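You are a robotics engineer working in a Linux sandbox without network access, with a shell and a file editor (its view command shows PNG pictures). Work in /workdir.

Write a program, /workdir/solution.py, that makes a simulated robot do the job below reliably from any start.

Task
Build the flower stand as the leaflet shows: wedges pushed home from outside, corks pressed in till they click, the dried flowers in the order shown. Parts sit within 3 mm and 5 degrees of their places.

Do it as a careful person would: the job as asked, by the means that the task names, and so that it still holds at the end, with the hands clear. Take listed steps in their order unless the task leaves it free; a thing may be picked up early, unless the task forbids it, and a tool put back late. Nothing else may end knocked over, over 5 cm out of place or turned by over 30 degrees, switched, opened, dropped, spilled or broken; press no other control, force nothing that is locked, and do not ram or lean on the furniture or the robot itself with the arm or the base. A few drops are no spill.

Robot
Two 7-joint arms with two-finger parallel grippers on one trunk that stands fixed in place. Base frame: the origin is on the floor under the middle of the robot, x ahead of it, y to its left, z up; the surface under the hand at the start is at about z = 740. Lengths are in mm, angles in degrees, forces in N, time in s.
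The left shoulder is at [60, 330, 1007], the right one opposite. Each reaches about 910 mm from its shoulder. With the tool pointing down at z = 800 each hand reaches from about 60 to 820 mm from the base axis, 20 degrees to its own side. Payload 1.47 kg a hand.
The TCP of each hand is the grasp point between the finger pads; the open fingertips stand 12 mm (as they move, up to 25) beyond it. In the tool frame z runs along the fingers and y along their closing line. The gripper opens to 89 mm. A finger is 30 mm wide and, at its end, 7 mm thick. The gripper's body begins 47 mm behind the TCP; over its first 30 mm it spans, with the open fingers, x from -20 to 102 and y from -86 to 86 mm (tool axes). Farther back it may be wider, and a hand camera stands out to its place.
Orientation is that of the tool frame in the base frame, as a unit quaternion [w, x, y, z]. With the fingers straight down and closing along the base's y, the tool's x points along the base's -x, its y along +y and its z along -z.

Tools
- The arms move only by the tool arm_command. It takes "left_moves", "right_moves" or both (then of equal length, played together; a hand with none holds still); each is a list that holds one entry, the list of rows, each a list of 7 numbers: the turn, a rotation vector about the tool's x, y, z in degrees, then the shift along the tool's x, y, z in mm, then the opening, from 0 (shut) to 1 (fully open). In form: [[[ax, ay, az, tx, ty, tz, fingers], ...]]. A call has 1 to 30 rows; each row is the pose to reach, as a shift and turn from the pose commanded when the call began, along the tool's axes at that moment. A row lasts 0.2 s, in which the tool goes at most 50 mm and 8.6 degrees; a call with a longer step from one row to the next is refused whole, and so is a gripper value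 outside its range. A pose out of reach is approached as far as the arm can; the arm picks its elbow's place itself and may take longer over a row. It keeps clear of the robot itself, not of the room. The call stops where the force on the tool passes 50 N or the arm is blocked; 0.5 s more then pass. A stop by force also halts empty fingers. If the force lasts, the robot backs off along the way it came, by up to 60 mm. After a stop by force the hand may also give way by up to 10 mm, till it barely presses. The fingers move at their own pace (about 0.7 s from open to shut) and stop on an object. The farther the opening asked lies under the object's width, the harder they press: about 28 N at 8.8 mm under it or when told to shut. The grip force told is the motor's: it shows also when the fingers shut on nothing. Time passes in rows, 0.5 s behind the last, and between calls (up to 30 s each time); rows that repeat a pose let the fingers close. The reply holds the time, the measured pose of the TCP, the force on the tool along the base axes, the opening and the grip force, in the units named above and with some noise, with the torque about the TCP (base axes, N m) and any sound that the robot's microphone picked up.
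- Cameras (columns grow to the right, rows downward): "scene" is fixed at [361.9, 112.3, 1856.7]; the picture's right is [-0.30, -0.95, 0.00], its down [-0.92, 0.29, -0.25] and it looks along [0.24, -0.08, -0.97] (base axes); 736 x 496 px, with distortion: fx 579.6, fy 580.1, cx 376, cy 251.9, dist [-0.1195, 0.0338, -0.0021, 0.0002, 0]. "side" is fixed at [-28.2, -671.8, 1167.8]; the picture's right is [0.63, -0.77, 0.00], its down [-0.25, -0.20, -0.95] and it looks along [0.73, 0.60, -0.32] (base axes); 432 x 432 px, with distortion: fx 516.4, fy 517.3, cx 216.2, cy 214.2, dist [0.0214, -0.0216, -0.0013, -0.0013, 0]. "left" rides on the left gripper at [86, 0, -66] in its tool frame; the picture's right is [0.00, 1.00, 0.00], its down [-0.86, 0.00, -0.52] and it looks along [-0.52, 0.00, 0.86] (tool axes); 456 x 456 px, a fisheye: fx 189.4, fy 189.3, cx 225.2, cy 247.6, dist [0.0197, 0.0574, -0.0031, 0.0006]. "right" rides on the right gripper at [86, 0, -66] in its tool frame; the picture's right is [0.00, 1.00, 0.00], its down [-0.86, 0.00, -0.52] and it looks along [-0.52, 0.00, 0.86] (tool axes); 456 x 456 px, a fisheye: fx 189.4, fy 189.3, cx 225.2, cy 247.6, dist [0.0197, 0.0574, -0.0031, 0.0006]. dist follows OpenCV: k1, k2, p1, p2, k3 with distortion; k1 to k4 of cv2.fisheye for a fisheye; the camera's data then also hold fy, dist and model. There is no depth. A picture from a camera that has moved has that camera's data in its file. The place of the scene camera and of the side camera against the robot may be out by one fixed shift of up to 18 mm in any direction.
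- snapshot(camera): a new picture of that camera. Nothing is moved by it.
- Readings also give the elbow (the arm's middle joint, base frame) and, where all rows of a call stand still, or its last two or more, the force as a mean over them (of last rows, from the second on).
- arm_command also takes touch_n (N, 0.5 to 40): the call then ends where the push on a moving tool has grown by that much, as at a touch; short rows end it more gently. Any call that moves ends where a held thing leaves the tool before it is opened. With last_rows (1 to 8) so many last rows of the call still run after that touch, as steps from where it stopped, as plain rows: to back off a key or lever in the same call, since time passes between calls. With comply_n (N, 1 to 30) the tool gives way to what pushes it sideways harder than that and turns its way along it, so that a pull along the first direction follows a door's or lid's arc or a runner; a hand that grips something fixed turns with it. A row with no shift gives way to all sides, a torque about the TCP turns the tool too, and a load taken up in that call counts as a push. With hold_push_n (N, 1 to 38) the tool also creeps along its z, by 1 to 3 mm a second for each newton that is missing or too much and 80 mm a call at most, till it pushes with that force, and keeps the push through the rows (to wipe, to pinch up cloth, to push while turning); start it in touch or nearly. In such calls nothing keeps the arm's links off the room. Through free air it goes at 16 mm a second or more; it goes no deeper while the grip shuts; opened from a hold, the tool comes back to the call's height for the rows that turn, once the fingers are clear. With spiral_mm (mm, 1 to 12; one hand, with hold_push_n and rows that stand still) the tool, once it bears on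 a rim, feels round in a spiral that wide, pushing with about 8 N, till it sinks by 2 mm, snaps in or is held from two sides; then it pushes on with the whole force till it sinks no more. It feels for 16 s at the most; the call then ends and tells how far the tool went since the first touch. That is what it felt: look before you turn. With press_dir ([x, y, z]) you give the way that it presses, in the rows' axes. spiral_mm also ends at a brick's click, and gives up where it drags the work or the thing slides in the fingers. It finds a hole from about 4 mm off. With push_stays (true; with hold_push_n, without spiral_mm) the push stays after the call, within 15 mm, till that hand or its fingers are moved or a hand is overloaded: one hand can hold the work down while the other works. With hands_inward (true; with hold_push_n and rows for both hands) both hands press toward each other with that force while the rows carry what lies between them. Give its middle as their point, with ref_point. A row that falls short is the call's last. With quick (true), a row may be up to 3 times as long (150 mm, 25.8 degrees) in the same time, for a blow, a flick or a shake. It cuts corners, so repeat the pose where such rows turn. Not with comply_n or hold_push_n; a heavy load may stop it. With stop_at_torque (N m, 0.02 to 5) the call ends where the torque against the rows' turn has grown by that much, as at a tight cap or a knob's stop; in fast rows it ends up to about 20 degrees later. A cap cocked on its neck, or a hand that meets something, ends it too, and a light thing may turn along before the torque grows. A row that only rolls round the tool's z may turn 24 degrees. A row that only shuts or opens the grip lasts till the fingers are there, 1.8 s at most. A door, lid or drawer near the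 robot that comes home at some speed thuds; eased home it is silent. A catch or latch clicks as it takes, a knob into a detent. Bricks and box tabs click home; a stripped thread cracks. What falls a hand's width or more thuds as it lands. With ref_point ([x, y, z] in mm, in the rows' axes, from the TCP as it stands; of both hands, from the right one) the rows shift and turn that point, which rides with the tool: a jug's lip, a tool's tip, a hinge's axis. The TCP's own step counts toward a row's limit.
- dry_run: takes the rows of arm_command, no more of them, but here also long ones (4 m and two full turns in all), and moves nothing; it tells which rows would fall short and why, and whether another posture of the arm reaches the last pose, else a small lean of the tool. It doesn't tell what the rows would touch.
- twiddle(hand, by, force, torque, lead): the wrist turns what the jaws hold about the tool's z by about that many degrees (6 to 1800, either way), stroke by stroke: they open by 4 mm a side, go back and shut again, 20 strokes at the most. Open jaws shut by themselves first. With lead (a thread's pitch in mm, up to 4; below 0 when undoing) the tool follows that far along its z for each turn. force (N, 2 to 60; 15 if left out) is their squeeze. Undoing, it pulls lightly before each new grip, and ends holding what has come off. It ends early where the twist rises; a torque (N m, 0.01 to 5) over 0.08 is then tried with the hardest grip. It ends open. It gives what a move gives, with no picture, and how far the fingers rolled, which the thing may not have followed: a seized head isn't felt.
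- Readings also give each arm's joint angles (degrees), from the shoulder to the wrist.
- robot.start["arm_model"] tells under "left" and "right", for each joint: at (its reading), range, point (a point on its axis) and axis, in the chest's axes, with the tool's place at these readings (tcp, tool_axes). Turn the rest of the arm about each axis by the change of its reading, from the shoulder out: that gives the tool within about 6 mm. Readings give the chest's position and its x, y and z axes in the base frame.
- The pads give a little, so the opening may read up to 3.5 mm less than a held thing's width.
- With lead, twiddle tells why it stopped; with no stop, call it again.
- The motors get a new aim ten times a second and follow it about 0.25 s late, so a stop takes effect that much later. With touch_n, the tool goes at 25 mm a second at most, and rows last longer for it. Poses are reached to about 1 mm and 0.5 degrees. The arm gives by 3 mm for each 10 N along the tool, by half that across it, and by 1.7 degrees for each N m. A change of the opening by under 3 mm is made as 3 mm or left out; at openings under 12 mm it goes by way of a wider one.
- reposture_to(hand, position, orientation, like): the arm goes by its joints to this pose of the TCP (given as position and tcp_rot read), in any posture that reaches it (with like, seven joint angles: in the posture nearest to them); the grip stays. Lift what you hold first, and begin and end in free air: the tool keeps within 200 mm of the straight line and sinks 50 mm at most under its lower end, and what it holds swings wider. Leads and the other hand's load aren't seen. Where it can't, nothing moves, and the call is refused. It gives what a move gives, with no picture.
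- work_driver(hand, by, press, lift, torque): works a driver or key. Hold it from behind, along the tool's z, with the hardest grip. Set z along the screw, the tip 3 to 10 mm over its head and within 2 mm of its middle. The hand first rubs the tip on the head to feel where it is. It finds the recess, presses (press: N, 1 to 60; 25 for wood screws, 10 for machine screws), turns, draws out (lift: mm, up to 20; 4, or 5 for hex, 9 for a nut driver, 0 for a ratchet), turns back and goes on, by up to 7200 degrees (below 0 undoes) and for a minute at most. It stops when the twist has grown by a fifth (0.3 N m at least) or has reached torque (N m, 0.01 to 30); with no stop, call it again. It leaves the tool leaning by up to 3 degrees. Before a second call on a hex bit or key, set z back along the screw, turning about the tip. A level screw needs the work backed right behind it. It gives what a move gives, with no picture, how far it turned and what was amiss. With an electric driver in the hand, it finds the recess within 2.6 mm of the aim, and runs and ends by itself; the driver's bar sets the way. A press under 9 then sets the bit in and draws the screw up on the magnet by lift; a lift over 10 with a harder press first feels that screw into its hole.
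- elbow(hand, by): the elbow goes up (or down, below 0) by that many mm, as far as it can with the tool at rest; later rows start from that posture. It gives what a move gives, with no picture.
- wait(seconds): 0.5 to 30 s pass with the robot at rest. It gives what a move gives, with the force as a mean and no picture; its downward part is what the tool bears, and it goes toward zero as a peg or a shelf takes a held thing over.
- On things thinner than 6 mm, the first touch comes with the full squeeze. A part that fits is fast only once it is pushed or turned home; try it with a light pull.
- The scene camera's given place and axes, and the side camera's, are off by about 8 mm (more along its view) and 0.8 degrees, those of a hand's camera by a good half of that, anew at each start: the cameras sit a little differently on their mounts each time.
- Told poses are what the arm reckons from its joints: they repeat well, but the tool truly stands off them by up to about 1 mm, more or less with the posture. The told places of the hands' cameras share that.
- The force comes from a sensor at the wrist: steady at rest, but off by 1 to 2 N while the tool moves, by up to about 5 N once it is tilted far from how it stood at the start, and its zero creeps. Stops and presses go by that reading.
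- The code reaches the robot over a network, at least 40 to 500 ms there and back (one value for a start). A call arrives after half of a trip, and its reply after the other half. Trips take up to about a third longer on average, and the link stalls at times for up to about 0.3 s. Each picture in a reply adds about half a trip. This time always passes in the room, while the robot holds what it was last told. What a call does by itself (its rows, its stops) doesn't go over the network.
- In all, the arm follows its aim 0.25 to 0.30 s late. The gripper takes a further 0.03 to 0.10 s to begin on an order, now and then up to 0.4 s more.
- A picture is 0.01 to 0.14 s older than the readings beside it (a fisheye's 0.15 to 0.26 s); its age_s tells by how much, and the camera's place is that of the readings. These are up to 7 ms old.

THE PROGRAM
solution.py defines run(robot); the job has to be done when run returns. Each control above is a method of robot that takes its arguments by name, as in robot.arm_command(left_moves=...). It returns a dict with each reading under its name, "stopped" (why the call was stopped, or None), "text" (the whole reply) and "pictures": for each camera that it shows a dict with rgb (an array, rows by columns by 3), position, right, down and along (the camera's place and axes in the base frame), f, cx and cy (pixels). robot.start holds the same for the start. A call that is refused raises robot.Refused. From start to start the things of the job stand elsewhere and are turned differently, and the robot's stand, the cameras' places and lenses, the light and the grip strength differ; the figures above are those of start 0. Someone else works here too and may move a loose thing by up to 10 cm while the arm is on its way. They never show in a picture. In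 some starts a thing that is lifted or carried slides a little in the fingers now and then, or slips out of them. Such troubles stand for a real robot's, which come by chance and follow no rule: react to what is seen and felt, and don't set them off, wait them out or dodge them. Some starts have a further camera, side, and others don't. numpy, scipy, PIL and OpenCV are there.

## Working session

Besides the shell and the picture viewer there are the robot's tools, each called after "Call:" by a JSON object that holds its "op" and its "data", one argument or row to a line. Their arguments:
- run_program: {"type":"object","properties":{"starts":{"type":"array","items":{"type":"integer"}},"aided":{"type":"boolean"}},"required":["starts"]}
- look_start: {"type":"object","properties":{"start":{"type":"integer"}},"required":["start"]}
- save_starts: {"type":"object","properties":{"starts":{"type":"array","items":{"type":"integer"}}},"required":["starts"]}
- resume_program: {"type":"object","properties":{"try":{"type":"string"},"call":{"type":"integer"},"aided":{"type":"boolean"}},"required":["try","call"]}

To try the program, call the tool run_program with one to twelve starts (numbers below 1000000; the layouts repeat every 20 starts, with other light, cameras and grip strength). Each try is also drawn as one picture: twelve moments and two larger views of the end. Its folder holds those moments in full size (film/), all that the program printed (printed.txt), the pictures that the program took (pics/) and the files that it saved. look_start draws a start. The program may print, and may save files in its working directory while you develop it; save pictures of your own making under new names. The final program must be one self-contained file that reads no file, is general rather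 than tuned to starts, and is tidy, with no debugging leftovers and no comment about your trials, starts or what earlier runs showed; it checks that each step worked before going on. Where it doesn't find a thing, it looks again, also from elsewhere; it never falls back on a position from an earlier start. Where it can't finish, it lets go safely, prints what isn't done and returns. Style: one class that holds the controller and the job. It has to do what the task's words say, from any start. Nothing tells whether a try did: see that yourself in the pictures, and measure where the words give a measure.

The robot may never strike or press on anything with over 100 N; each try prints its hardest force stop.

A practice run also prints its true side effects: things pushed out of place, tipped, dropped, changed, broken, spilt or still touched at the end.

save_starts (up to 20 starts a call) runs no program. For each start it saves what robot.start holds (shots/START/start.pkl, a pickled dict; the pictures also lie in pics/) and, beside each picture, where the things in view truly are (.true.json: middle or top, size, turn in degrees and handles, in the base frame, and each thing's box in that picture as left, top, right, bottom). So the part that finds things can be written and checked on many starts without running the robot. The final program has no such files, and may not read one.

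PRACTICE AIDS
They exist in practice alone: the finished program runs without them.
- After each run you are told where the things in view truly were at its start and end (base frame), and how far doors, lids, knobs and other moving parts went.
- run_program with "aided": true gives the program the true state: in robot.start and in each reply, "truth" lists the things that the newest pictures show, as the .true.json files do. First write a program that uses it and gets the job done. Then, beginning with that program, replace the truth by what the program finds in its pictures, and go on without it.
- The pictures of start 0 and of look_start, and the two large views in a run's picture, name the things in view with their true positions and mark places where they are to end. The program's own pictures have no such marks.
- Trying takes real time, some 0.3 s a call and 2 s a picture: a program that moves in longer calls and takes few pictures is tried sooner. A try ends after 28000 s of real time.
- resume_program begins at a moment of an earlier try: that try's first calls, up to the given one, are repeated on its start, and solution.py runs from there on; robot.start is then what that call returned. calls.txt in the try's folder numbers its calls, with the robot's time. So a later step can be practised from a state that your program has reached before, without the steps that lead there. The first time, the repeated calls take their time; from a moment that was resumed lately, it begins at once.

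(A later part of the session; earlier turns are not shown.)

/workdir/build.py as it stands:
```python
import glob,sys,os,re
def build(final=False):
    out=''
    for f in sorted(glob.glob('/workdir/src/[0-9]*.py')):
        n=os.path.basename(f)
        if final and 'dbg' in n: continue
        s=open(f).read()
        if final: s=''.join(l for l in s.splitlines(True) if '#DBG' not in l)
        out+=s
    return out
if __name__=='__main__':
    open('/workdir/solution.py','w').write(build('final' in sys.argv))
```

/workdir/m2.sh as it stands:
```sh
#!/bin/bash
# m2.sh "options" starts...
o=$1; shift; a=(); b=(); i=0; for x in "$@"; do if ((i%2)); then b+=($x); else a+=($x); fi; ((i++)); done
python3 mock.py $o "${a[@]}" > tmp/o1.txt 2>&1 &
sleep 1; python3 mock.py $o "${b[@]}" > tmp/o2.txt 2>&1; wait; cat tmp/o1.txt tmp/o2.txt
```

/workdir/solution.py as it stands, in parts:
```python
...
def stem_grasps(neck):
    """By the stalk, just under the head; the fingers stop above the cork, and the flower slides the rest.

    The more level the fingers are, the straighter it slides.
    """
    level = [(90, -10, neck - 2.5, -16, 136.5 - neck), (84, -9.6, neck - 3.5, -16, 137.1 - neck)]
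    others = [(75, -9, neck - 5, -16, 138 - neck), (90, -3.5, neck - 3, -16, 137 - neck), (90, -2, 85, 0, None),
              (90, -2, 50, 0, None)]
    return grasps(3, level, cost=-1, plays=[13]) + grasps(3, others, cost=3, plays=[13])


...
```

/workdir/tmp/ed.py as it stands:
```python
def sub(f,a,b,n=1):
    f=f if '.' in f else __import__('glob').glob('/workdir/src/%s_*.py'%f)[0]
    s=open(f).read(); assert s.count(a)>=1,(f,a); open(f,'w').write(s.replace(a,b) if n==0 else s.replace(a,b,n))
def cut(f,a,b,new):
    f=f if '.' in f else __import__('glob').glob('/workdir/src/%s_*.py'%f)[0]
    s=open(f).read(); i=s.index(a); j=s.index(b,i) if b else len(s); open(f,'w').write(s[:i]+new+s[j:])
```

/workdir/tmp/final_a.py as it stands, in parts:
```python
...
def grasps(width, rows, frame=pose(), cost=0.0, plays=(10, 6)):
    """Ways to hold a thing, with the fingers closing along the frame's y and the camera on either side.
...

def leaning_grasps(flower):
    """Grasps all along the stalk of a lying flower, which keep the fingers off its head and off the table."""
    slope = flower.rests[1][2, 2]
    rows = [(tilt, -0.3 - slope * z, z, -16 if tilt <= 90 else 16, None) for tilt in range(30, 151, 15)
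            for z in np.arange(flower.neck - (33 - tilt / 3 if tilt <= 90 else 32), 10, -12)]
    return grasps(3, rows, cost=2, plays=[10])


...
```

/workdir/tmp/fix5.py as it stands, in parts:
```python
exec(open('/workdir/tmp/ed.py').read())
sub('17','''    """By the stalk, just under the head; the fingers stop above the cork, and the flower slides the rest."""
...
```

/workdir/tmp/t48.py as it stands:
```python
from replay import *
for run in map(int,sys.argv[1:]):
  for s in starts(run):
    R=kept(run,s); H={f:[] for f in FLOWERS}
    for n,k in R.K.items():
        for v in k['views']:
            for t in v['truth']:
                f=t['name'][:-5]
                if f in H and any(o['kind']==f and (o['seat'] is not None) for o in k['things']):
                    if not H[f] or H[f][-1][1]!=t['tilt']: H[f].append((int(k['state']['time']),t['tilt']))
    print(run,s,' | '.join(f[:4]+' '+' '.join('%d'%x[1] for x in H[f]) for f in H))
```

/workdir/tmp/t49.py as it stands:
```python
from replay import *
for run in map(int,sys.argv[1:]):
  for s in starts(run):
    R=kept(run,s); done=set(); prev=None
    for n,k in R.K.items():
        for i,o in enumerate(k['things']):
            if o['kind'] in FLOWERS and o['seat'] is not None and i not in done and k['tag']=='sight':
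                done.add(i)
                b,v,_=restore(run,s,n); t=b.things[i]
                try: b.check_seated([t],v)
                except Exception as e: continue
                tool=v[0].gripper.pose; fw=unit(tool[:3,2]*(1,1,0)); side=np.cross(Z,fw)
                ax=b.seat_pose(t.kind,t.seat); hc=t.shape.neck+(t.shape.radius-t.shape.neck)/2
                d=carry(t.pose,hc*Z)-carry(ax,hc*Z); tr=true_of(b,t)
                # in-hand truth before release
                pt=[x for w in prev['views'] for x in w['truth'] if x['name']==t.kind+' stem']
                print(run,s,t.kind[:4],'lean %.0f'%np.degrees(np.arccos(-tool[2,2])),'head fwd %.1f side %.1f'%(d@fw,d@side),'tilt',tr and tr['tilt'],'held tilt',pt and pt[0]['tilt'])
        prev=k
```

Call:
{"op": "run_program", "data": {
  "starts": [180,182,183,186,187,190,192,193,194,196,198,199],
  "aided": true
}}

```text
start 180: the program ran to its end; ended at 1076 s after 458 calls; force stops 0; side effects: none; picture: runs/026_start180/film.png
truly, at the start (base frame, mm): stand plinth middle [575.0, 46.0, 751.0], turned 174.0 degrees; slate sign middle [500.0, -270.0, 763.0], turned -90.0 degrees; stepped post middle [601.0, 281.0, 802.0], turned -136.0 degrees; stepped post middle [739.0, 157.0, 794.0], turned -156.0 degrees; dark rail middle [669.0, 417.0, 761.0], turned -19.0 degrees; pale rail middle [641.0, 337.0, 761.0], turned -19.0 degrees; wedge middle [500.0, -188.0, 758.0], turned 90.0 degrees; wedge middle [457.0, -296.0, 750.0], turned 78.0 degrees; glass tube middle [779.0, -112.0, 752.0], turned 127.0 degrees; glass tube middle [458.0, -356.0, 786.0], turned 140.0 degrees; glass tube middle [529.0, -336.0, 794.0], turned 39.0 degrees; glass tube middle [530.0, -444.0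, 753.0], turned 178.0 degrees; lavender stem middle [702.0, -296.0, 830.0], turned -90.0 degrees; billy button stem middle [701.0, -184.0, 819.0], turned -90.0 degrees; globe amaranth stem middle [701.0, -352.0, 820.0], turned -90.0 degrees; bunny tail stem middle [702.0, -240.0, 826.0], turned -90.0 degrees
truly, at the end (base frame, mm): stand plinth middle [514.0, 18.0, 751.0], turned -79.0 degrees; slate sign middle [476.0, 10.0, 767.0], turned -78.0 degrees; stepped post middle [552.0, -81.0, 800.0], turned -79.0 degrees; stepped post middle [511.0, 123.0, 800.0], turned 101.0 degrees; dark rail middle [531.0, 21.0, 787.0], turned -79.0 degrees; pale rail middle [532.0, 21.0, 825.0], turned -79.0 degrees; wedge middle [552.0, -84.0, 840.0], turned -79.0 degrees; wedge middle [511.0, 126.0, 840.0], turned 102.0 degrees; glass tube middle [519.0, 86.0, 808.0], turned 56.0 degrees; glass tube middle [528.0, 43.0, 808.0], turned -169.0 degrees; glass tube middle [544.0, -44.0, 808.0], turned 84.0 degrees; glass tube middle [535.0, -1.0, 808.0], turned -113.0 degrees; lavender stem middle [519.0, 86.0, 848.0], turned -101.0 degrees; billy button stem middle [528.0, 43.0, 837.0], turned -53.0 degrees; globe amaranth stem middle [536.0, -1.0, 838.0], turned -46.0 degrees; bunny tail stem middle [544.0, -44.0, 844.0], turned -47.0 degrees
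The flower stand is built.
t 1075.8 setbacks 0

start 182: the program ran to its end; ended at 1035 s after 458 calls; force stops 0; side effects: none; picture: runs/026_start182/film.png
truly, at the start (base frame, mm): stand plinth middle [610.0, -82.0, 751.0], turned -173.0 degrees; slate sign middle [550.0, -320.0, 763.0], turned -90.0 degrees; stepped post middle [547.0, 112.0, 794.0], turned -162.0 degrees; stepped post middle [601.0, 184.0, 802.0], turned 82.0 degrees; dark rail middle [628.0, 370.0, 761.0], turned 0.0 degrees; pale rail middle [628.0, 285.0, 761.0], turned 0.0 degrees; wedge middle [505.0, -387.0, 750.0], turned 53.0 degrees; wedge middle [576.0, -374.0, 758.0], turned -99.0 degrees; glass tube middle [649.0, -241.0, 794.0], turned 57.0 degrees; glass tube middle [685.0, -292.0, 794.0], turned -90.0 degrees; glass tube middle [648.0, -359.0, 794.0], turned 124.0 degrees; glass tube middle [675.0, -455.0, 786.0], turned 91.0 degrees; lavender stem middle [752.0, -346.0, 830.0], turned -90.0 degrees; billy button stem middle [751.0, -234.0, 819.0], turned -90.0 degrees; globe amaranth stem middle [751.0, -402.0, 820.0], turned -90.0 degrees; bunny tail stem middle [752.0, -290.0, 826.0], turned -90.0 degrees
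truly, at the end (base frame, mm): stand plinth middle [577.0, -11.0, 751.0], turned -71.0 degrees; slate sign middle [541.0, -23.0, 767.0], turned -71.0 degrees; stepped post middle [628.0, -103.0, 800.0], turned -71.0 degrees; stepped post middle [559.0, 93.0, 800.0], turned 109.0 degrees; dark rail middle [594.0, -5.0, 787.0], turned -71.0 degrees; pale rail middle [594.0, -5.0, 825.0], turned -71.0 degrees; wedge middle [558.0, 96.0, 840.0], turned 109.0 degrees; wedge middle [630.0, -106.0, 840.0], turned -71.0 degrees; glass tube middle [601.0, -25.0, 808.0], turned 111.0 degrees; glass tube middle [572.0, 58.0, 808.0], turned -32.0 degrees; glass tube middle [616.0, -66.0, 808.0], turned 174.0 degrees; glass tube middle [587.0, 17.0, 808.0], turned 135.0 degrees; lavender stem middle [571.0, 58.0, 848.0], turned -157.0 degrees; billy button stem middle [587.0, 16.0, 837.0], turned 34.0 degrees; globe amaranth stem middle [601.0, -24.0, 838.0], turned -70.0 degrees; bunny tail stem middle [617.0, -66.0, 844.0], turned -60.0 degrees
The flower stand is built.
t 1034.9 setbacks 0

start 183: the program ran to its end; ended at 1118 s after 537 calls; force stops 0; side effects: none; picture: runs/026_start183/film.png
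truly, at the start (base frame, mm): stand plinth middle [622.0, -47.0, 751.0], turned -3.0 degrees; slate sign middle [500.0, -370.0, 763.0], turned -90.0 degrees; stepped post middle [628.0, 161.0, 802.0], turned 160.0 degrees; stepped post middle [528.0, 67.0, 794.0], turned 131.0 degrees; dark rail middle [581.0, 312.0, 761.0], turned 7.0 degrees; pale rail middle [592.0, 228.0, 761.0], turned 7.0 degrees; wedge middle [453.0, -269.0, 745.0], turned 59.0 degrees; wedge middle [466.0, -316.0, 757.0], turned 162.0 degrees; glass tube middle [698.0, -237.0, 786.0], turned -180.0 degrees; glass tube middle [521.0, -288.0, 794.0], turned 121.0 degrees; glass tube middle [535.0, -348.0, 794.0], turned 146.0 degrees; glass tube middle [660.0, -489.0, 794.0], turned 26.0 degrees; lavender stem middle [702.0, -396.0, 830.0], turned -90.0 degrees; billy button stem middle [701.0, -284.0, 819.0], turned -90.0 degrees; globe amaranth stem middle [701.0, -452.0, 820.0], turned -90.0 degrees; bunny tail stem middle [702.0, -340.0, 826.0], turned -90.0 degrees
truly, at the end (base frame, mm): stand plinth middle [557.0, -73.0, 751.0], turned -84.0 degrees; slate sign middle [519.0, -78.0, 767.0], turned 96.0 degrees; stepped post middle [564.0, 32.0, 800.0], turned 96.0 degrees; stepped post middle [585.0, -175.0, 800.0], turned 96.0 degrees; dark rail middle [575.0, -72.0, 787.0], turned -84.0 degrees; pale rail middle [575.0, -72.0, 825.0], turned 96.0 degrees; wedge middle [586.0, -178.0, 840.0], turned -83.0 degrees; wedge middle [565.0, 35.0, 840.0], turned 96.0 degrees; glass tube middle [582.0, -137.0, 808.0], turned 168.0 degrees; glass tube middle [578.0, -94.0, 808.0], turned 88.0 degrees; glass tube middle [573.0, -49.0, 808.0], turned 154.0 degrees; glass tube middle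 [568.0, -7.0, 808.0], turned 46.0 degrees; lavender stem middle [569.0, -6.0, 848.0], turned -168.0 degrees; billy button stem middle [573.0, -49.0, 837.0], turned 91.0 degrees; globe amaranth stem middle [578.0, -95.0, 838.0], turned -34.0 degrees; bunny tail stem middle [581.0, -138.0, 844.0], turned -47.0 degrees
The flower stand is built.
t 1117.7 setbacks 0

start 186: the program ran to its end; ended at 1329 s after 600 calls; force stops 0; side effects: none; picture: runs/026_start186/film.png
truly, at the start (base frame, mm): stand plinth middle [643.0, 23.0, 751.0], turned 58.0 degrees; slate sign middle [500.0, -270.0, 763.0], turned -90.0 degrees; stepped post middle [461.0, 222.0, 794.0], turned 103.0 degrees; stepped post middle [649.0, 267.0, 802.0], turned -81.0 degrees; dark rail middle [658.0, 405.0, 761.0], turned -1.0 degrees; pale rail middle [656.0, 320.0, 761.0], turned -1.0 degrees; wedge middle [462.0, -184.0, 756.0], turned 169.0 degrees; wedge middle [667.0, -318.0, 758.0], turned 77.0 degrees; glass tube middle [455.0, -397.0, 786.0], turned -129.0 degrees; glass tube middle [743.0, -237.0, 786.0], turned -166.0 degrees; glass tube middle [473.0, -341.0, 794.0], turned -151.0 degrees; glass tube middle [518.0, -403.0, 786.0], turned -76.0 degrees; lavender stem middle [701.0, -297.0, 830.0], turned -90.0 degrees; billy button stem middle [701.0, -185.0, 819.0], turned -90.0 degrees; globe amaranth stem middle [701.0, -353.0, 820.0], turned -90.0 degrees; bunny tail stem middle [701.0, -241.0, 826.0], turned -90.0 degrees
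truly, at the end (base frame, mm): stand plinth middle [546.0, 30.0, 751.0], turned -58.0 degrees; slate sign middle [514.0, 10.0, 767.0], turned -58.0 degrees; stepped post middle [617.0, -48.0, 800.0], turned -58.0 degrees; stepped post middle [506.0, 128.0, 800.0], turned 122.0 degrees; dark rail middle [562.0, 40.0, 787.0], turned -58.0 degrees; pale rail middle [562.0, 40.0, 825.0], turned -58.0 degrees; wedge middle [504.0, 130.0, 840.0], turned 122.0 degrees; wedge middle [619.0, -51.0, 840.0], turned -58.0 degrees; glass tube middle [574.0, 21.0, 808.0], turned -83.0 degrees; glass tube middle [598.0, -17.0, 808.0], turned 146.0 degrees; glass tube middle [550.0, 59.0, 808.0], turned -113.0 degrees; glass tube middle [527.0, 95.0, 808.0], turned -97.0 degrees; lavender stem middle [528.0, 94.0, 848.0], turned -128.0 degrees; billy button stem middle [550.0, 60.0, 837.0], turned -27.0 degrees; globe amaranth stem middle [574.0, 22.0, 838.0], turned -95.0 degrees; bunny tail stem middle [597.0, -17.0, 844.0], turned -79.0 degrees
The flower stand is built.
t 1329.4 setbacks 1

start 187: the program ran to its end; ended at 1277 s after 559 calls; force stops 0; side effects: none; picture: runs/026_start187/film.png
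truly, at the start (base frame, mm): stand plinth middle [678.0, 122.0, 751.0], turned 38.0 degrees; slate sign middle [493.0, -167.0, 763.0], turned -86.0 degrees; stepped post middle [596.0, 316.0, 802.0], turned 9.0 degrees; stepped post middle [813.0, 334.0, 748.0], turned 14.0 degrees; dark rail middle [608.0, 490.0, 761.0], turned -3.0 degrees; pale rail middle [604.0, 406.0, 761.0], turned -3.0 degrees; wedge middle [516.0, -141.0, 758.0], turned 83.0 degrees; wedge middle [522.0, -286.0, 758.0], turned 81.0 degrees; glass tube middle [598.0, -230.0, 794.0], turned -81.0 degrees; glass tube middle [493.0, 17.0, 753.0], turned -1.0 degrees; glass tube middle [745.0, -220.0, 786.0], turned 142.0 degrees; glass tube middle [461.0, -95.0, 794.0], turned 166.0 degrees; lavender stem middle [696.0, -181.0, 830.0], turned -86.0 degrees; billy button stem middle [688.0, -69.0, 819.0], turned -86.0 degrees; globe amaranth stem middle [699.0, -237.0, 820.0], turned -86.0 degrees; bunny tail stem middle [692.0, -125.0, 826.0], turned -86.0 degrees
truly, at the end (base frame, mm): stand plinth middle [538.0, 123.0, 751.0], turned -45.0 degrees; slate sign middle [512.0, 96.0, 767.0], turned -44.0 degrees; stepped post middle [625.0, 63.0, 800.0], turned -45.0 degrees; stepped post middle [477.0, 209.0, 800.0], turned 135.0 degrees; dark rail middle [552.0, 136.0, 787.0], turned -45.0 degrees; pale rail middle [551.0, 136.0, 825.0], turned -45.0 degrees; wedge middle [475.0, 211.0, 840.0], turned 135.0 degrees; wedge middle [627.0, 61.0, 840.0], turned -45.0 degrees; glass tube middle [567.0, 120.0, 808.0], turned -44.0 degrees; glass tube middle [599.0, 90.0, 808.0], turned -123.0 degrees; glass tube middle [505.0, 182.0, 808.0], turned 108.0 degrees; glass tube middle [536.0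, 152.0, 808.0], turned 143.0 degrees; lavender stem middle [506.0, 183.0, 848.0], turned 156.0 degrees; billy button stem middle [536.0, 152.0, 837.0], turned 128.0 degrees; globe amaranth stem middle [568.0, 120.0, 838.0], turned -60.0 degrees; bunny tail stem middle [598.0, 90.0, 844.0], turned -83.0 degrees
The flower stand is built.
t 1276.8 setbacks 1

start 190: the program ran to its end; ended at 936 s after 456 calls; force stops 0; side effects: none; picture: runs/026_start190/film.png
truly, at the start (base frame, mm): stand plinth middle [681.0, 54.0, 751.0], turned 111.0 degrees; slate sign middle [550.0, -220.0, 763.0], turned -90.0 degrees; stepped post middle [536.0, 256.0, 802.0], turned -70.0 degrees; stepped post middle [614.0, 273.0, 802.0], turned -73.0 degrees; dark rail middle [622.0, 444.0, 761.0], turned -6.0 degrees; pale rail middle [612.0, 359.0, 761.0], turned -6.0 degrees; wedge middle [568.0, -157.0, 758.0], turned 63.0 degrees; wedge middle [711.0, -352.0, 750.0], turned -155.0 degrees; glass tube middle [522.0, -134.0, 794.0], turned -8.0 degrees; glass tube middle [685.0, -192.0, 794.0], turned -90.0 degrees; glass tube middle [685.0, -248.0, 794.0], turned -90.0 degrees; glass tube middle [791.0, -349.0, 786.0], turned 4.0 degrees; lavender stem middle [751.0, -247.0, 830.0], turned -90.0 degrees; billy button stem middle [751.0, -135.0, 819.0], turned -90.0 degrees; globe amaranth stem middle [751.0, -303.0, 820.0], turned -90.0 degrees; bunny tail stem middle [751.0, -191.0, 826.0], turned -90.0 degrees
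truly, at the end (base frame, mm): stand plinth middle [572.0, 41.0, 751.0], turned -56.0 degrees; slate sign middle [541.0, 20.0, 767.0], turned -55.0 degrees; stepped post middle [646.0, -34.0, 800.0], turned 124.0 degrees; stepped post middle [529.0, 137.0, 800.0], turned -56.0 degrees; dark rail middle [588.0, 52.0, 787.0], turned -56.0 degrees; pale rail middle [588.0, 51.0, 825.0], turned -56.0 degrees; wedge middle [648.0, -37.0, 840.0], turned -55.0 degrees; wedge middle [528.0, 140.0, 840.0], turned 124.0 degrees; glass tube middle [576.0, 70.0, 808.0], turned 0.0 degrees; glass tube middle [552.0, 106.0, 808.0], turned -33.0 degrees; glass tube middle [601.0, 34.0, 808.0], turned 14.0 degrees; glass tube middle [625.0, -4.0, 808.0], turned 67.0 degrees; lavender stem middle [551.0, 107.0, 848.0], turned -89.0 degrees; billy button stem middle [576.0, 70.0, 837.0], turned -32.0 degrees; globe amaranth stem middle [601.0, 34.0, 838.0], turned -101.0 degrees; bunny tail stem middle [625.0, -4.0, 844.0], turned -68.0 degrees
The flower stand is built.
t 935.6 setbacks 0

start 192: the program ran to its end; ended at 1658 s after 675 calls; force stops 0; side effects: none; picture: runs/026_start192/film.png
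truly, at the start (base frame, mm): stand plinth middle [661.0, -113.0, 751.0], turned 167.0 degrees; slate sign middle [500.0, -370.0, 763.0], turned -90.0 degrees; stepped post middle [626.0, -4.0, 760.0], turned 79.0 degrees; stepped post middle [528.0, 0.0, 748.0], turned 166.0 degrees; dark rail middle [611.0, 287.0, 761.0], turned 3.0 degrees; pale rail middle [614.0, 202.0, 761.0], turned 3.0 degrees; wedge middle [449.0, -356.0, 743.0], turned -55.0 degrees; wedge middle [446.0, -489.0, 743.0], turned 61.0 degrees; glass tube middle [742.0, -362.0, 786.0], turned 166.0 degrees; glass tube middle [752.0, -552.0, 753.0], turned -160.0 degrees; glass tube middle [625.0, -189.0, 763.0], turned 122.0 degrees; glass tube middle [536.0, -504.0, 786.0], turned 41.0 degrees; lavender stem middle [702.0, -396.0, 830.0], turned -90.0 degrees; billy button stem middle [701.0, -284.0, 819.0], turned -90.0 degrees; globe amaranth stem middle [701.0, -452.0, 820.0], turned -90.0 degrees; bunny tail stem middle [702.0, -340.0, 826.0], turned -90.0 degrees
truly, at the end (base frame, mm): stand plinth middle [573.0, -78.0, 751.0], turned -89.0 degrees; slate sign middle [535.0, -79.0, 767.0], turned 91.0 degrees; stepped post middle [589.0, 26.0, 800.0], turned -89.0 degrees; stepped post middle [593.0, -182.0, 800.0], turned 91.0 degrees; dark rail middle [591.0, -78.0, 787.0], turned -89.0 degrees; pale rail middle [591.0, -78.0, 825.0], turned 91.0 degrees; wedge middle [593.0, -185.0, 840.0], turned -89.0 degrees; wedge middle [589.0, 29.0, 840.0], turned 91.0 degrees; glass tube middle [593.0, -144.0, 808.0], turned -113.0 degrees; glass tube middle [590.0, -11.0, 808.0], turned 168.0 degrees; glass tube middle [591.0, -56.0, 808.0], turned 141.0 degrees; glass tube middle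 [592.0, -99.0, 808.0], turned 41.0 degrees; lavender stem middle [589.0, -13.0, 848.0], turned 10.0 degrees; billy button stem middle [592.0, -56.0, 837.0], turned 9.0 degrees; globe amaranth stem middle [592.0, -99.0, 838.0], turned -51.0 degrees; bunny tail stem middle [592.0, -143.0, 844.0], turned -54.0 degrees
The flower stand is built.
t 1658.4 setbacks 1

start 193: the program ran to its end; ended at 1273 s after 511 calls; force stops 0; side effects: none; picture: runs/026_start193/film.png
truly, at the start (base frame, mm): stand plinth middle [642.0, -78.0, 751.0], turned 52.0 degrees; slate sign middle [500.0, -370.0, 763.0], turned -90.0 degrees; stepped post middle [531.0, 151.0, 803.0], turned -92.0 degrees; stepped post middle [703.0, 168.0, 802.0], turned 117.0 degrees; dark rail middle [601.0, 314.0, 761.0], turned -2.0 degrees; pale rail middle [598.0, 229.0, 761.0], turned -2.0 degrees; wedge middle [528.0, -303.0, 758.0], turned 74.0 degrees; wedge middle [456.0, -504.0, 750.0], turned -8.0 degrees; glass tube middle [612.0, -547.0, 752.0], turned -4.0 degrees; glass tube middle [739.0, -236.0, 786.0], turned -176.0 degrees; glass tube middle [720.0, -187.0, 752.0], turned 177.0 degrees; glass tube middle [528.0, -204.0, 753.0], turned -169.0 degrees; lavender stem middle [702.0, -396.0, 830.0], turned -90.0 degrees; billy button stem middle [701.0, -284.0, 819.0], turned -90.0 degrees; globe amaranth stem middle [701.0, -452.0, 820.0], turned -90.0 degrees; bunny tail stem middle [702.0, -340.0, 826.0], turned -90.0 degrees
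truly, at the end (base frame, mm): stand plinth middle [564.0, -52.0, 751.0], turned -54.0 degrees; slate sign middle [533.0, -74.0, 767.0], turned 126.0 degrees; stepped post middle [518.0, 43.0, 800.0], turned 126.0 degrees; stepped post middle [639.0, -126.0, 800.0], turned 126.0 degrees; dark rail middle [579.0, -42.0, 787.0], turned -54.0 degrees; pale rail middle [578.0, -42.0, 825.0], turned -54.0 degrees; wedge middle [516.0, 45.0, 840.0], turned 126.0 degrees; wedge middle [641.0, -128.0, 840.0], turned -54.0 degrees; glass tube middle [541.0, 11.0, 808.0], turned -104.0 degrees; glass tube middle [591.0, -59.0, 808.0], turned -136.0 degrees; glass tube middle [617.0, -95.0, 808.0], turned 140.0 degrees; glass tube middle [566.0, -24.0, 808.0], turned 148.0 degrees; lavender stem middle [540.0, 11.0, 848.0], turned -163.0 degrees; billy button stem middle [566.0, -24.0, 837.0], turned 85.0 degrees; globe amaranth stem middle [591.0, -58.0, 838.0], turned -74.0 degrees; bunny tail stem middle [617.0, -95.0, 844.0], turned -59.0 degrees
The flower stand is built.
t 1272.9 setbacks 0

start 194: the program ran to its end; ended at 1048 s after 459 calls; force stops 0; side effects: none; picture: runs/026_start194/film.png
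truly, at the start (base frame, mm): stand plinth middle [612.0, 89.0, 751.0], turned 87.0 degrees; slate sign middle [500.0, -220.0, 763.0], turned -90.0 degrees; stepped post middle [539.0, 336.0, 802.0], turned 81.0 degrees; stepped post middle [691.0, 190.0, 748.0], turned 135.0 degrees; dark rail middle [591.0, 470.0, 761.0], turned -7.0 degrees; pale rail middle [581.0, 386.0, 761.0], turned -7.0 degrees; wedge middle [459.0, -284.0, 755.0], turned 29.0 degrees; wedge middle [466.0, -354.0, 750.0], turned 143.0 degrees; glass tube middle [599.0, -185.0, 794.0], turned 132.0 degrees; glass tube middle [532.0, -181.0, 794.0], turned -96.0 degrees; glass tube middle [560.0, -354.0, 786.0], turned -40.0 degrees; glass tube middle [635.0, -304.0, 794.0], turned -90.0 degrees; lavender stem middle [702.0, -246.0, 830.0], turned -90.0 degrees; billy button stem middle [701.0, -134.0, 819.0], turned -90.0 degrees; globe amaranth stem middle [701.0, -302.0, 820.0], turned -90.0 degrees; bunny tail stem middle [701.0, -190.0, 826.0], turned -90.0 degrees
truly, at the end (base frame, mm): stand plinth middle [533.0, 67.0, 751.0], turned -57.0 degrees; slate sign middle [501.0, 47.0, 767.0], turned -57.0 degrees; stepped post middle [604.0, -11.0, 800.0], turned -57.0 degrees; stepped post middle [492.0, 164.0, 800.0], turned 123.0 degrees; dark rail middle [548.0, 76.0, 787.0], turned -57.0 degrees; pale rail middle [548.0, 76.0, 825.0], turned -57.0 degrees; wedge middle [490.0, 167.0, 840.0], turned 123.0 degrees; wedge middle [605.0, -14.0, 840.0], turned -57.0 degrees; glass tube middle [513.0, 132.0, 808.0], turned 129.0 degrees; glass tube middle [536.0, 94.0, 808.0], turned -84.0 degrees; glass tube middle [559.0, 58.0, 808.0], turned -57.0 degrees; glass tube middle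 [584.0, 20.0, 808.0], turned -98.0 degrees; lavender stem middle [512.0, 131.0, 848.0], turned 2.0 degrees; billy button stem middle [536.0, 94.0, 837.0], turned -54.0 degrees; globe amaranth stem middle [559.0, 58.0, 838.0], turned -76.0 degrees; bunny tail stem middle [584.0, 20.0, 844.0], turned -64.0 degrees
The flower stand is built.
t 1047.4 setbacks 0

start 196: the program ran to its end; ended at 1220 s after 518 calls; force stops 0; side effects: none; picture: runs/026_start196/film.png
truly, at the start (base frame, mm): stand plinth middle [574.0, -19.0, 751.0], turned -160.0 degrees; slate sign middle [500.0, -270.0, 763.0], turned -90.0 degrees; stepped post middle [594.0, 216.0, 802.0], turned 108.0 degrees; stepped post middle [715.0, 197.0, 802.0], turned 74.0 degrees; dark rail middle [651.0, 384.0, 761.0], turned -15.0 degrees; pale rail middle [630.0, 302.0, 761.0], turned -15.0 degrees; wedge middle [461.0, -198.0, 755.0], turned -144.0 degrees; wedge middle [456.0, -173.0, 747.0], turned -31.0 degrees; glass tube middle [723.0, -402.0, 786.0], turned -152.0 degrees; glass tube middle [550.0, -454.0, 753.0], turned -179.0 degrees; glass tube middle [690.0, -441.0, 753.0], turned -179.0 degrees; glass tube middle [743.0, -317.0, 786.0], turned -169.0 degrees; lavender stem middle [702.0, -297.0, 830.0], turned -90.0 degrees; billy button stem middle [702.0, -185.0, 819.0], turned -90.0 degrees; globe amaranth stem middle [702.0, -353.0, 820.0], turned -90.0 degrees; bunny tail stem middle [702.0, -241.0, 826.0], turned -90.0 degrees
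truly, at the end (base frame, mm): stand plinth middle [520.0, 1.0, 751.0], turned -75.0 degrees; slate sign middle [483.0, -9.0, 767.0], turned -74.0 degrees; stepped post middle [565.0, -94.0, 800.0], turned -75.0 degrees; stepped post middle [510.0, 106.0, 800.0], turned 105.0 degrees; dark rail middle [537.0, 6.0, 787.0], turned -74.0 degrees; pale rail middle [537.0, 6.0, 825.0], turned -75.0 degrees; wedge middle [566.0, -97.0, 840.0], turned -74.0 degrees; wedge middle [509.0, 109.0, 840.0], turned 105.0 degrees; glass tube middle [520.0, 70.0, 808.0], turned 6.0 degrees; glass tube middle [543.0, -14.0, 808.0], turned -155.0 degrees; glass tube middle [531.0, 28.0, 808.0], turned -26.0 degrees; glass tube middle [555.0, -57.0, 808.0], turned -87.0 degrees; lavender stem middle [519.0, 71.0, 848.0], turned -99.0 degrees; billy button stem middle [531.0, 28.0, 837.0], turned -66.0 degrees; globe amaranth stem middle [543.0, -14.0, 838.0], turned -99.0 degrees; bunny tail stem middle [555.0, -56.0, 844.0], turned -66.0 degrees
The flower stand is built.
t 1220.2 setbacks 0

start 198: the program ran to its end; ended at 1203 s after 522 calls; force stops 0; side effects: none; picture: runs/026_start198/film.png
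truly, at the start (base frame, mm): stand plinth middle [712.0, 25.0, 751.0], turned 115.0 degrees; slate sign middle [500.0, -270.0, 763.0], turned -90.0 degrees; stepped post middle [462.0, 223.0, 802.0], turned 81.0 degrees; stepped post middle [811.0, 228.0, 758.0], turned -86.0 degrees; dark rail middle [578.0, 395.0, 761.0], turned -1.0 degrees; pale rail middle [576.0, 310.0, 761.0], turned -1.0 degrees; wedge middle [494.0, -132.0, 754.0], turned -79.0 degrees; wedge middle [454.0, -325.0, 754.0], turned 21.0 degrees; glass tube middle [598.0, -198.0, 794.0], turned -127.0 degrees; glass tube middle [522.0, -190.0, 794.0], turned -64.0 degrees; glass tube middle [635.0, -298.0, 794.0], turned -90.0 degrees; glass tube middle [497.0, -453.0, 753.0], turned 0.0 degrees; lavender stem middle [701.0, -297.0, 830.0], turned -90.0 degrees; billy button stem middle [701.0, -185.0, 819.0], turned -90.0 degrees; globe amaranth stem middle [701.0, -353.0, 820.0], turned -90.0 degrees; bunny tail stem middle [701.0, -241.0, 826.0], turned -90.0 degrees
truly, at the end (base frame, mm): stand plinth middle [549.0, 28.0, 751.0], turned -52.0 degrees; slate sign middle [518.0, 5.0, 767.0], turned -52.0 degrees; stepped post middle [627.0, -43.0, 800.0], turned 128.0 degrees; stepped post middle [499.0, 121.0, 800.0], turned 128.0 degrees; dark rail middle [564.0, 39.0, 787.0], turned -52.0 degrees; pale rail middle [563.0, 39.0, 825.0], turned -52.0 degrees; wedge middle [630.0, -45.0, 840.0], turned -52.0 degrees; wedge middle [497.0, 124.0, 840.0], turned 128.0 degrees; glass tube middle [523.0, 91.0, 808.0], turned -116.0 degrees; glass tube middle [578.0, 22.0, 808.0], turned -74.0 degrees; glass tube middle [605.0, -13.0, 808.0], turned -98.0 degrees; glass tube middle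 [550.0, 56.0, 808.0], turned -98.0 degrees; lavender stem middle [522.0, 91.0, 848.0], turned -91.0 degrees; billy button stem middle [550.0, 57.0, 837.0], turned -38.0 degrees; globe amaranth stem middle [578.0, 22.0, 838.0], turned -74.0 degrees; bunny tail stem middle [605.0, -13.0, 844.0], turned -58.0 degrees
The flower stand is built.
t 1202.8 setbacks 0

start 199: the program ran to its end; ended at 1119 s after 492 calls; force stops 0; side effects: none; picture: runs/026_start199/film.png
truly, at the start (base frame, mm): stand plinth middle [656.0, 95.0, 751.0], turned 166.0 degrees; slate sign middle [500.0, -170.0, 763.0], turned -90.0 degrees; stepped post middle [622.0, 293.0, 802.0], turned 21.0 degrees; stepped post middle [732.0, 258.0, 802.0], turned -176.0 degrees; dark rail middle [643.0, 434.0, 761.0], turned -12.0 degrees; pale rail middle [625.0, 351.0, 761.0], turned -12.0 degrees; wedge middle [451.0, -166.0, 743.0], turned -69.0 degrees; wedge middle [497.0, -218.0, 758.0], turned 167.0 degrees; glass tube middle [595.0, -282.0, 794.0], turned 140.0 degrees; glass tube middle [635.0, -142.0, 794.0], turned -90.0 degrees; glass tube middle [635.0, -198.0, 794.0], turned -90.0 degrees; glass tube middle [744.0, -292.0, 786.0], turned 172.0 degrees; lavender stem middle [702.0, -196.0, 830.0], turned -90.0 degrees; billy button stem middle [701.0, -84.0, 819.0], turned -90.0 degrees; globe amaranth stem middle [701.0, -252.0, 820.0], turned -90.0 degrees; bunny tail stem middle [701.0, -140.0, 826.0], turned -90.0 degrees
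truly, at the end (base frame, mm): stand plinth middle [475.0, 89.0, 751.0], turned -97.0 degrees; slate sign middle [437.0, 95.0, 767.0], turned -97.0 degrees; stepped post middle [480.0, -16.0, 800.0], turned 83.0 degrees; stepped post middle [506.0, 190.0, 800.0], turned 83.0 degrees; dark rail middle [493.0, 87.0, 787.0], turned -97.0 degrees; pale rail middle [493.0, 87.0, 825.0], turned -97.0 degrees; wedge middle [506.0, 193.0, 840.0], turned 83.0 degrees; wedge middle [479.0, -19.0, 840.0], turned -98.0 degrees; glass tube middle [485.0, 23.0, 808.0], turned 163.0 degrees; glass tube middle [496.0, 109.0, 808.0], turned -143.0 degrees; glass tube middle [491.0, 65.0, 808.0], turned -60.0 degrees; glass tube middle [502.0, 153.0, 808.0], turned 175.0 degrees; lavender stem middle [502.0, 153.0, 848.0], turned 157.0 degrees; billy button stem middle [496.0, 109.0, 837.0], turned 21.0 degrees; globe amaranth stem middle [491.0, 65.0, 838.0], turned -33.0 degrees; bunny tail stem middle [484.0, 23.0, 844.0], turned -71.0 degrees
The flower stand is built.
t 1118.9 setbacks 0
```

```bash
cd /workdir; ls runs | tail -12
```

```text
026_start180
026_start182
026_start183
026_start186
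026_start187
026_start190
026_start192
026_start193
026_start194
026_start196
026_start198
026_start199
```

```bash
cd /workdir; sed -i 's/for run in (16,20):/for run in map(int,sys.argv[1:]):/' tmp/t48.py; (./py tmp/t48.py 26 > tmp/a.txt 2>&1 & sleep 2; ./py tmp/t49.py 26 > tmp/b.txt 2>&1; wait); cat tmp/a.txt tmp/b.txt; grep -h SETBACK runs/026_*/log.txt | cut -c1-200
```

```text
26 180 lave 6 5 6 5 | bill 5 6 | glob 5 | bunn 6 5
26 182 lave 3 | bill 5 | glob 2 | bunn 3
26 183 lave 3 | bill 7 6 | glob 6 | bunn 4 3
26 186 lave 1 2 1 | bill 5 | glob 1 | bunn 2 3
26 187 lave 6 5 | bill 4 | glob 4 3 4 | bunn 6 5
26 190 lave 4 3 | bill 4 | glob 6 | bunn 4
26 192 lave 5 | bill 4 5 | glob 4 5 | bunn 3
26 193 lave 3 2 3 2 | bill 5 6 | glob 5 | bunn 4 5
26 194 lave 5 | bill 3 | glob 5 4 | bunn 4
26 196 lave 2 3 | bill 4 | glob 5 | bunn 4 3 5
26 198 lave 5 | bill 5 6 | glob 2 | bunn 4 5
26 199 lave 4 | bill 4 | glob 5 | bunn 2
26 180 lave lean 85 head fwd -4.3 side -1.7 tilt 6 held tilt 1
26 180 bill lean 85 head fwd -2.7 side 1.2 tilt 5 held tilt 0
26 180 glob lean 77 head fwd 3.2 side -2.8 tilt 5 held tilt 0
26 180 bunn lean 85 head fwd -1.5 side -3.9 tilt 6 held tilt 0
26 182 lave lean 90 head fwd -0.2 side -3.1 tilt 3 held tilt 0
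26 182 bill lean 77 head fwd 5.8 side -1.6 tilt 5 held tilt 0
26 182 glob lean 85 head fwd 1.8 side 1.8 tilt 2 held tilt 0
26 182 bunn lean 85 head fwd -2.9 side -3.5 tilt 3 held tilt 1
26 183 lave lean 85 head fwd -2.9 side 2.3 tilt 3 held tilt 1
26 183 bill lean 77 head fwd -5.6 side -0.1 tilt 7 held tilt 1
26 183 glob lean 77 head fwd 4.2 side 2.8 tilt 6 held tilt 0
26 183 bunn lean 85 head fwd -3.7 side 2.3 tilt 4 held tilt 1
26 186 lave lean 90 head fwd -3.4 side -1.6 tilt 1 held tilt 1
26 186 bill lean 85 head fwd -1.9 side 1.6 tilt 5 held tilt 0
26 186 glob lean 77 head fwd -2.9 side 1.3 tilt 1 held tilt 1
26 186 bunn lean 85 head fwd -3.7 side 0.3 tilt 2 held tilt 0
26 187 lave lean 85 head fwd -7.1 side -0.9 tilt 6 held tilt 0
26 187 bill lean 85 head fwd 2.0 side 3.8 tilt 4 held tilt 0
26 187 glob lean 85 head fwd 3.6 side 1.0 tilt 4 held tilt 0
26 187 bunn lean 85 head fwd -4.2 side 3.5 tilt 6 held tilt 1
26 190 lave lean 90 head fwd -1.2 side -0.8 tilt 4 held tilt 0
26 190 bill lean 85 head fwd -1.1 side 0.2 tilt 4 held tilt 1
26 190 glob lean 85 head fwd -5.1 side -1.3 tilt 6 held tilt 1
26 190 bunn lean 85 head fwd 0.2 side -1.3 tilt 4 held tilt 0
26 192 lave lean 77 head fwd -6.6 side 2.4 tilt 5 held tilt 1
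26 192 bill lean 77 head fwd 5.3 side -2.4 tilt 4 held tilt 1
26 192 glob lean 78 head fwd -1.8 side -4.1 tilt 4 held tilt 0
26 192 bunn lean 85 head fwd -1.9 side 3.1 tilt 3 held tilt 1
26 193 lave lean 85 head fwd -1.9 side -0.7 tilt 3 held tilt 0
26 193 bill lean 77 head fwd 5.0 side -1.8 tilt 5 held tilt 0
26 193 glob lean 85 head fwd 1.0 side -5.0 tilt 5 held tilt 0
26 193 bunn lean 84 head fwd -0.9 side -0.3 tilt 4 held tilt 1
26 194 lave lean 85 head fwd -3.8 side 0.7 tilt 5 held tilt 0
26 194 bill lean 85 head fwd 5.2 side -1.7 tilt 3 held tilt 0
26 194 glob lean 85 head fwd -3.5 side 2.5 tilt 5 held tilt 1
26 194 bunn lean 85 head fwd -1.5 side 1.1 tilt 4 held tilt 0
26 196 lave lean 90 head fwd -0.3 side 1.2 tilt 2 held tilt 1
26 196 bill lean 85 head fwd -2.0 side 0.1 tilt 4 held tilt 1
26 196 glob lean 84 head fwd -3.4 side -2.2 tilt 5 held tilt 1
26 196 bunn lean 85 head fwd -3.1 side 2.7 tilt 4 held tilt 1
26 198 lave lean 90 head fwd -4.9 side -0.5 tilt 5 held tilt 1
26 198 bill lean 85 head fwd -3.5 side 1.5 tilt 5 held tilt 0
26 198 glob lean 85 head fwd 1.7 side -2.4 tilt 2 held tilt 0
26 198 bunn lean 85 head fwd -2.1 side -0.9 tilt 4 held tilt 0
26 199 lave lean 85 head fwd -1.2 side 0.7 tilt 4 held tilt 0
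26 199 bill lean 85 head fwd 6.8 side -1.1 tilt 4 held tilt 1
26 199 glob lean 84 head fwd -2.7 side -1.7 tilt 5 held tilt 1
26 199 bunn lean 85 head fwd 3.2 side 1.8 tilt 2 held tilt 0
 773.2 SETBACK the cork does not go in
 822.7 SETBACK the cork slipped out of the fingers
 159.8 SETBACK the tube is not where it was
```

```bash
cd /workdir; cp src_bak12/60_job.py src/60_job.py; python3 - <<'E'
exec(open('/workdir/tmp/ed.py').read())
cut('17','    level = [(90, -10, neck','\n\ndef leaning_grasps','''    level, sloping = (90, -10, neck - 2.5, -16, 136.5 - neck), (84, -9.6, neck - 3.5, -16, 137.1 - neck)
    others = [(75, -9, neck - 5, -16, 138 - neck), (90, -3.5, neck - 3, -16, 137 - neck), (90, -2, 85, 0, None),
              (90, -2, 50, 0, None)]
    return [grasp for rows, cost in (([level], -4), ([sloping], -1), (others, 3))
            for grasp in grasps(3, rows, cost=cost, plays=[13])]
''')
E
timeout 100 ./m2.sh fast 17 18 | cut -c1-200; for n in 17 18; do echo $n $(grep -E "PLAN (lav|bil|glo|bun)" tmp/mock$n/log.txt | sed -E 's/.*PLAN (....)[a-z ]* (left|right) seat ([A-Za-z0-9]+) cost ([0-9.inf-]+) grasp ([0-9]+).*/\1 \2 \3 \4 g\5 |/'); done
python3 build.py final; cp solution.py tmp/final_b.py; diff tmp/final_a.py solution.py; python3 tmp/lint.py | tail -5; rm -rf src_bak14; cp -r src src_bak14; md5sum solution.py
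```

```text
The flower stand is built.
== 17: sim 1068s cpu 65 real 84 calls 464 missing [] out [0.1, -0.1] parks 1
    
    1026.3 a wedge is not home
The flower stand is built.
== 18: sim 997s cpu 62 real 80 calls 430 missing [] out [0.2, 0.3] parks 1
    
    
17 lave right 0 11.2 g0 | bill left 0 6.1 g0 | glob right 0 8.0 g2 | bunn right 0 1.8 g0 |
18 lave right 0 18.3 g6 | bill left 0 4.6 g0 | glob right 0 6.4 g2 | bunn right 0 2.4 g0 |
453,456c453,461
<     """By the stalk, just under the head; the fingers stop above the cork, and the flower slides the rest."""
<     rows = [(90, -10, neck - 2.5, -16, 136.5 - neck), (75, -9, neck - 5, -16, 138 - neck)]
<     lying = [(90, -3.5, neck - 3, -16, 137 - neck), (90, -2, 85, 0, None), (90, -2, 50, 0, None)]
<     return grasps(3, rows, plays=[13]) + grasps(3, lying, cost=3, plays=[13])
---
>     """By the stalk, just under the head; the fingers stop above the cork, and the flower slides the rest.
> 
>     The more level the fingers are, the straighter it slides.
>     """
>     level, sloping = (90, -10, neck - 2.5, -16, 136.5 - neck), (84, -9.6, neck - 3.5, -16, 137.1 - neck)
>     others = [(75, -9, neck - 5, -16, 138 - neck), (90, -3.5, neck - 3, -16, 137 - neck), (90, -2, 85, 0, None),
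>               (90, -2, 50, 0, None)]
>     return [grasp for rows, cost in (([level], -4), ([sloping], -1), (others, 3))
>             for grasp in grasps(3, rows, cost=cost, plays=[13])]
once: ['run', '__init__']
2324 lines
ee4376b5fa056a8d666e656b202aaab4  solution.py
```

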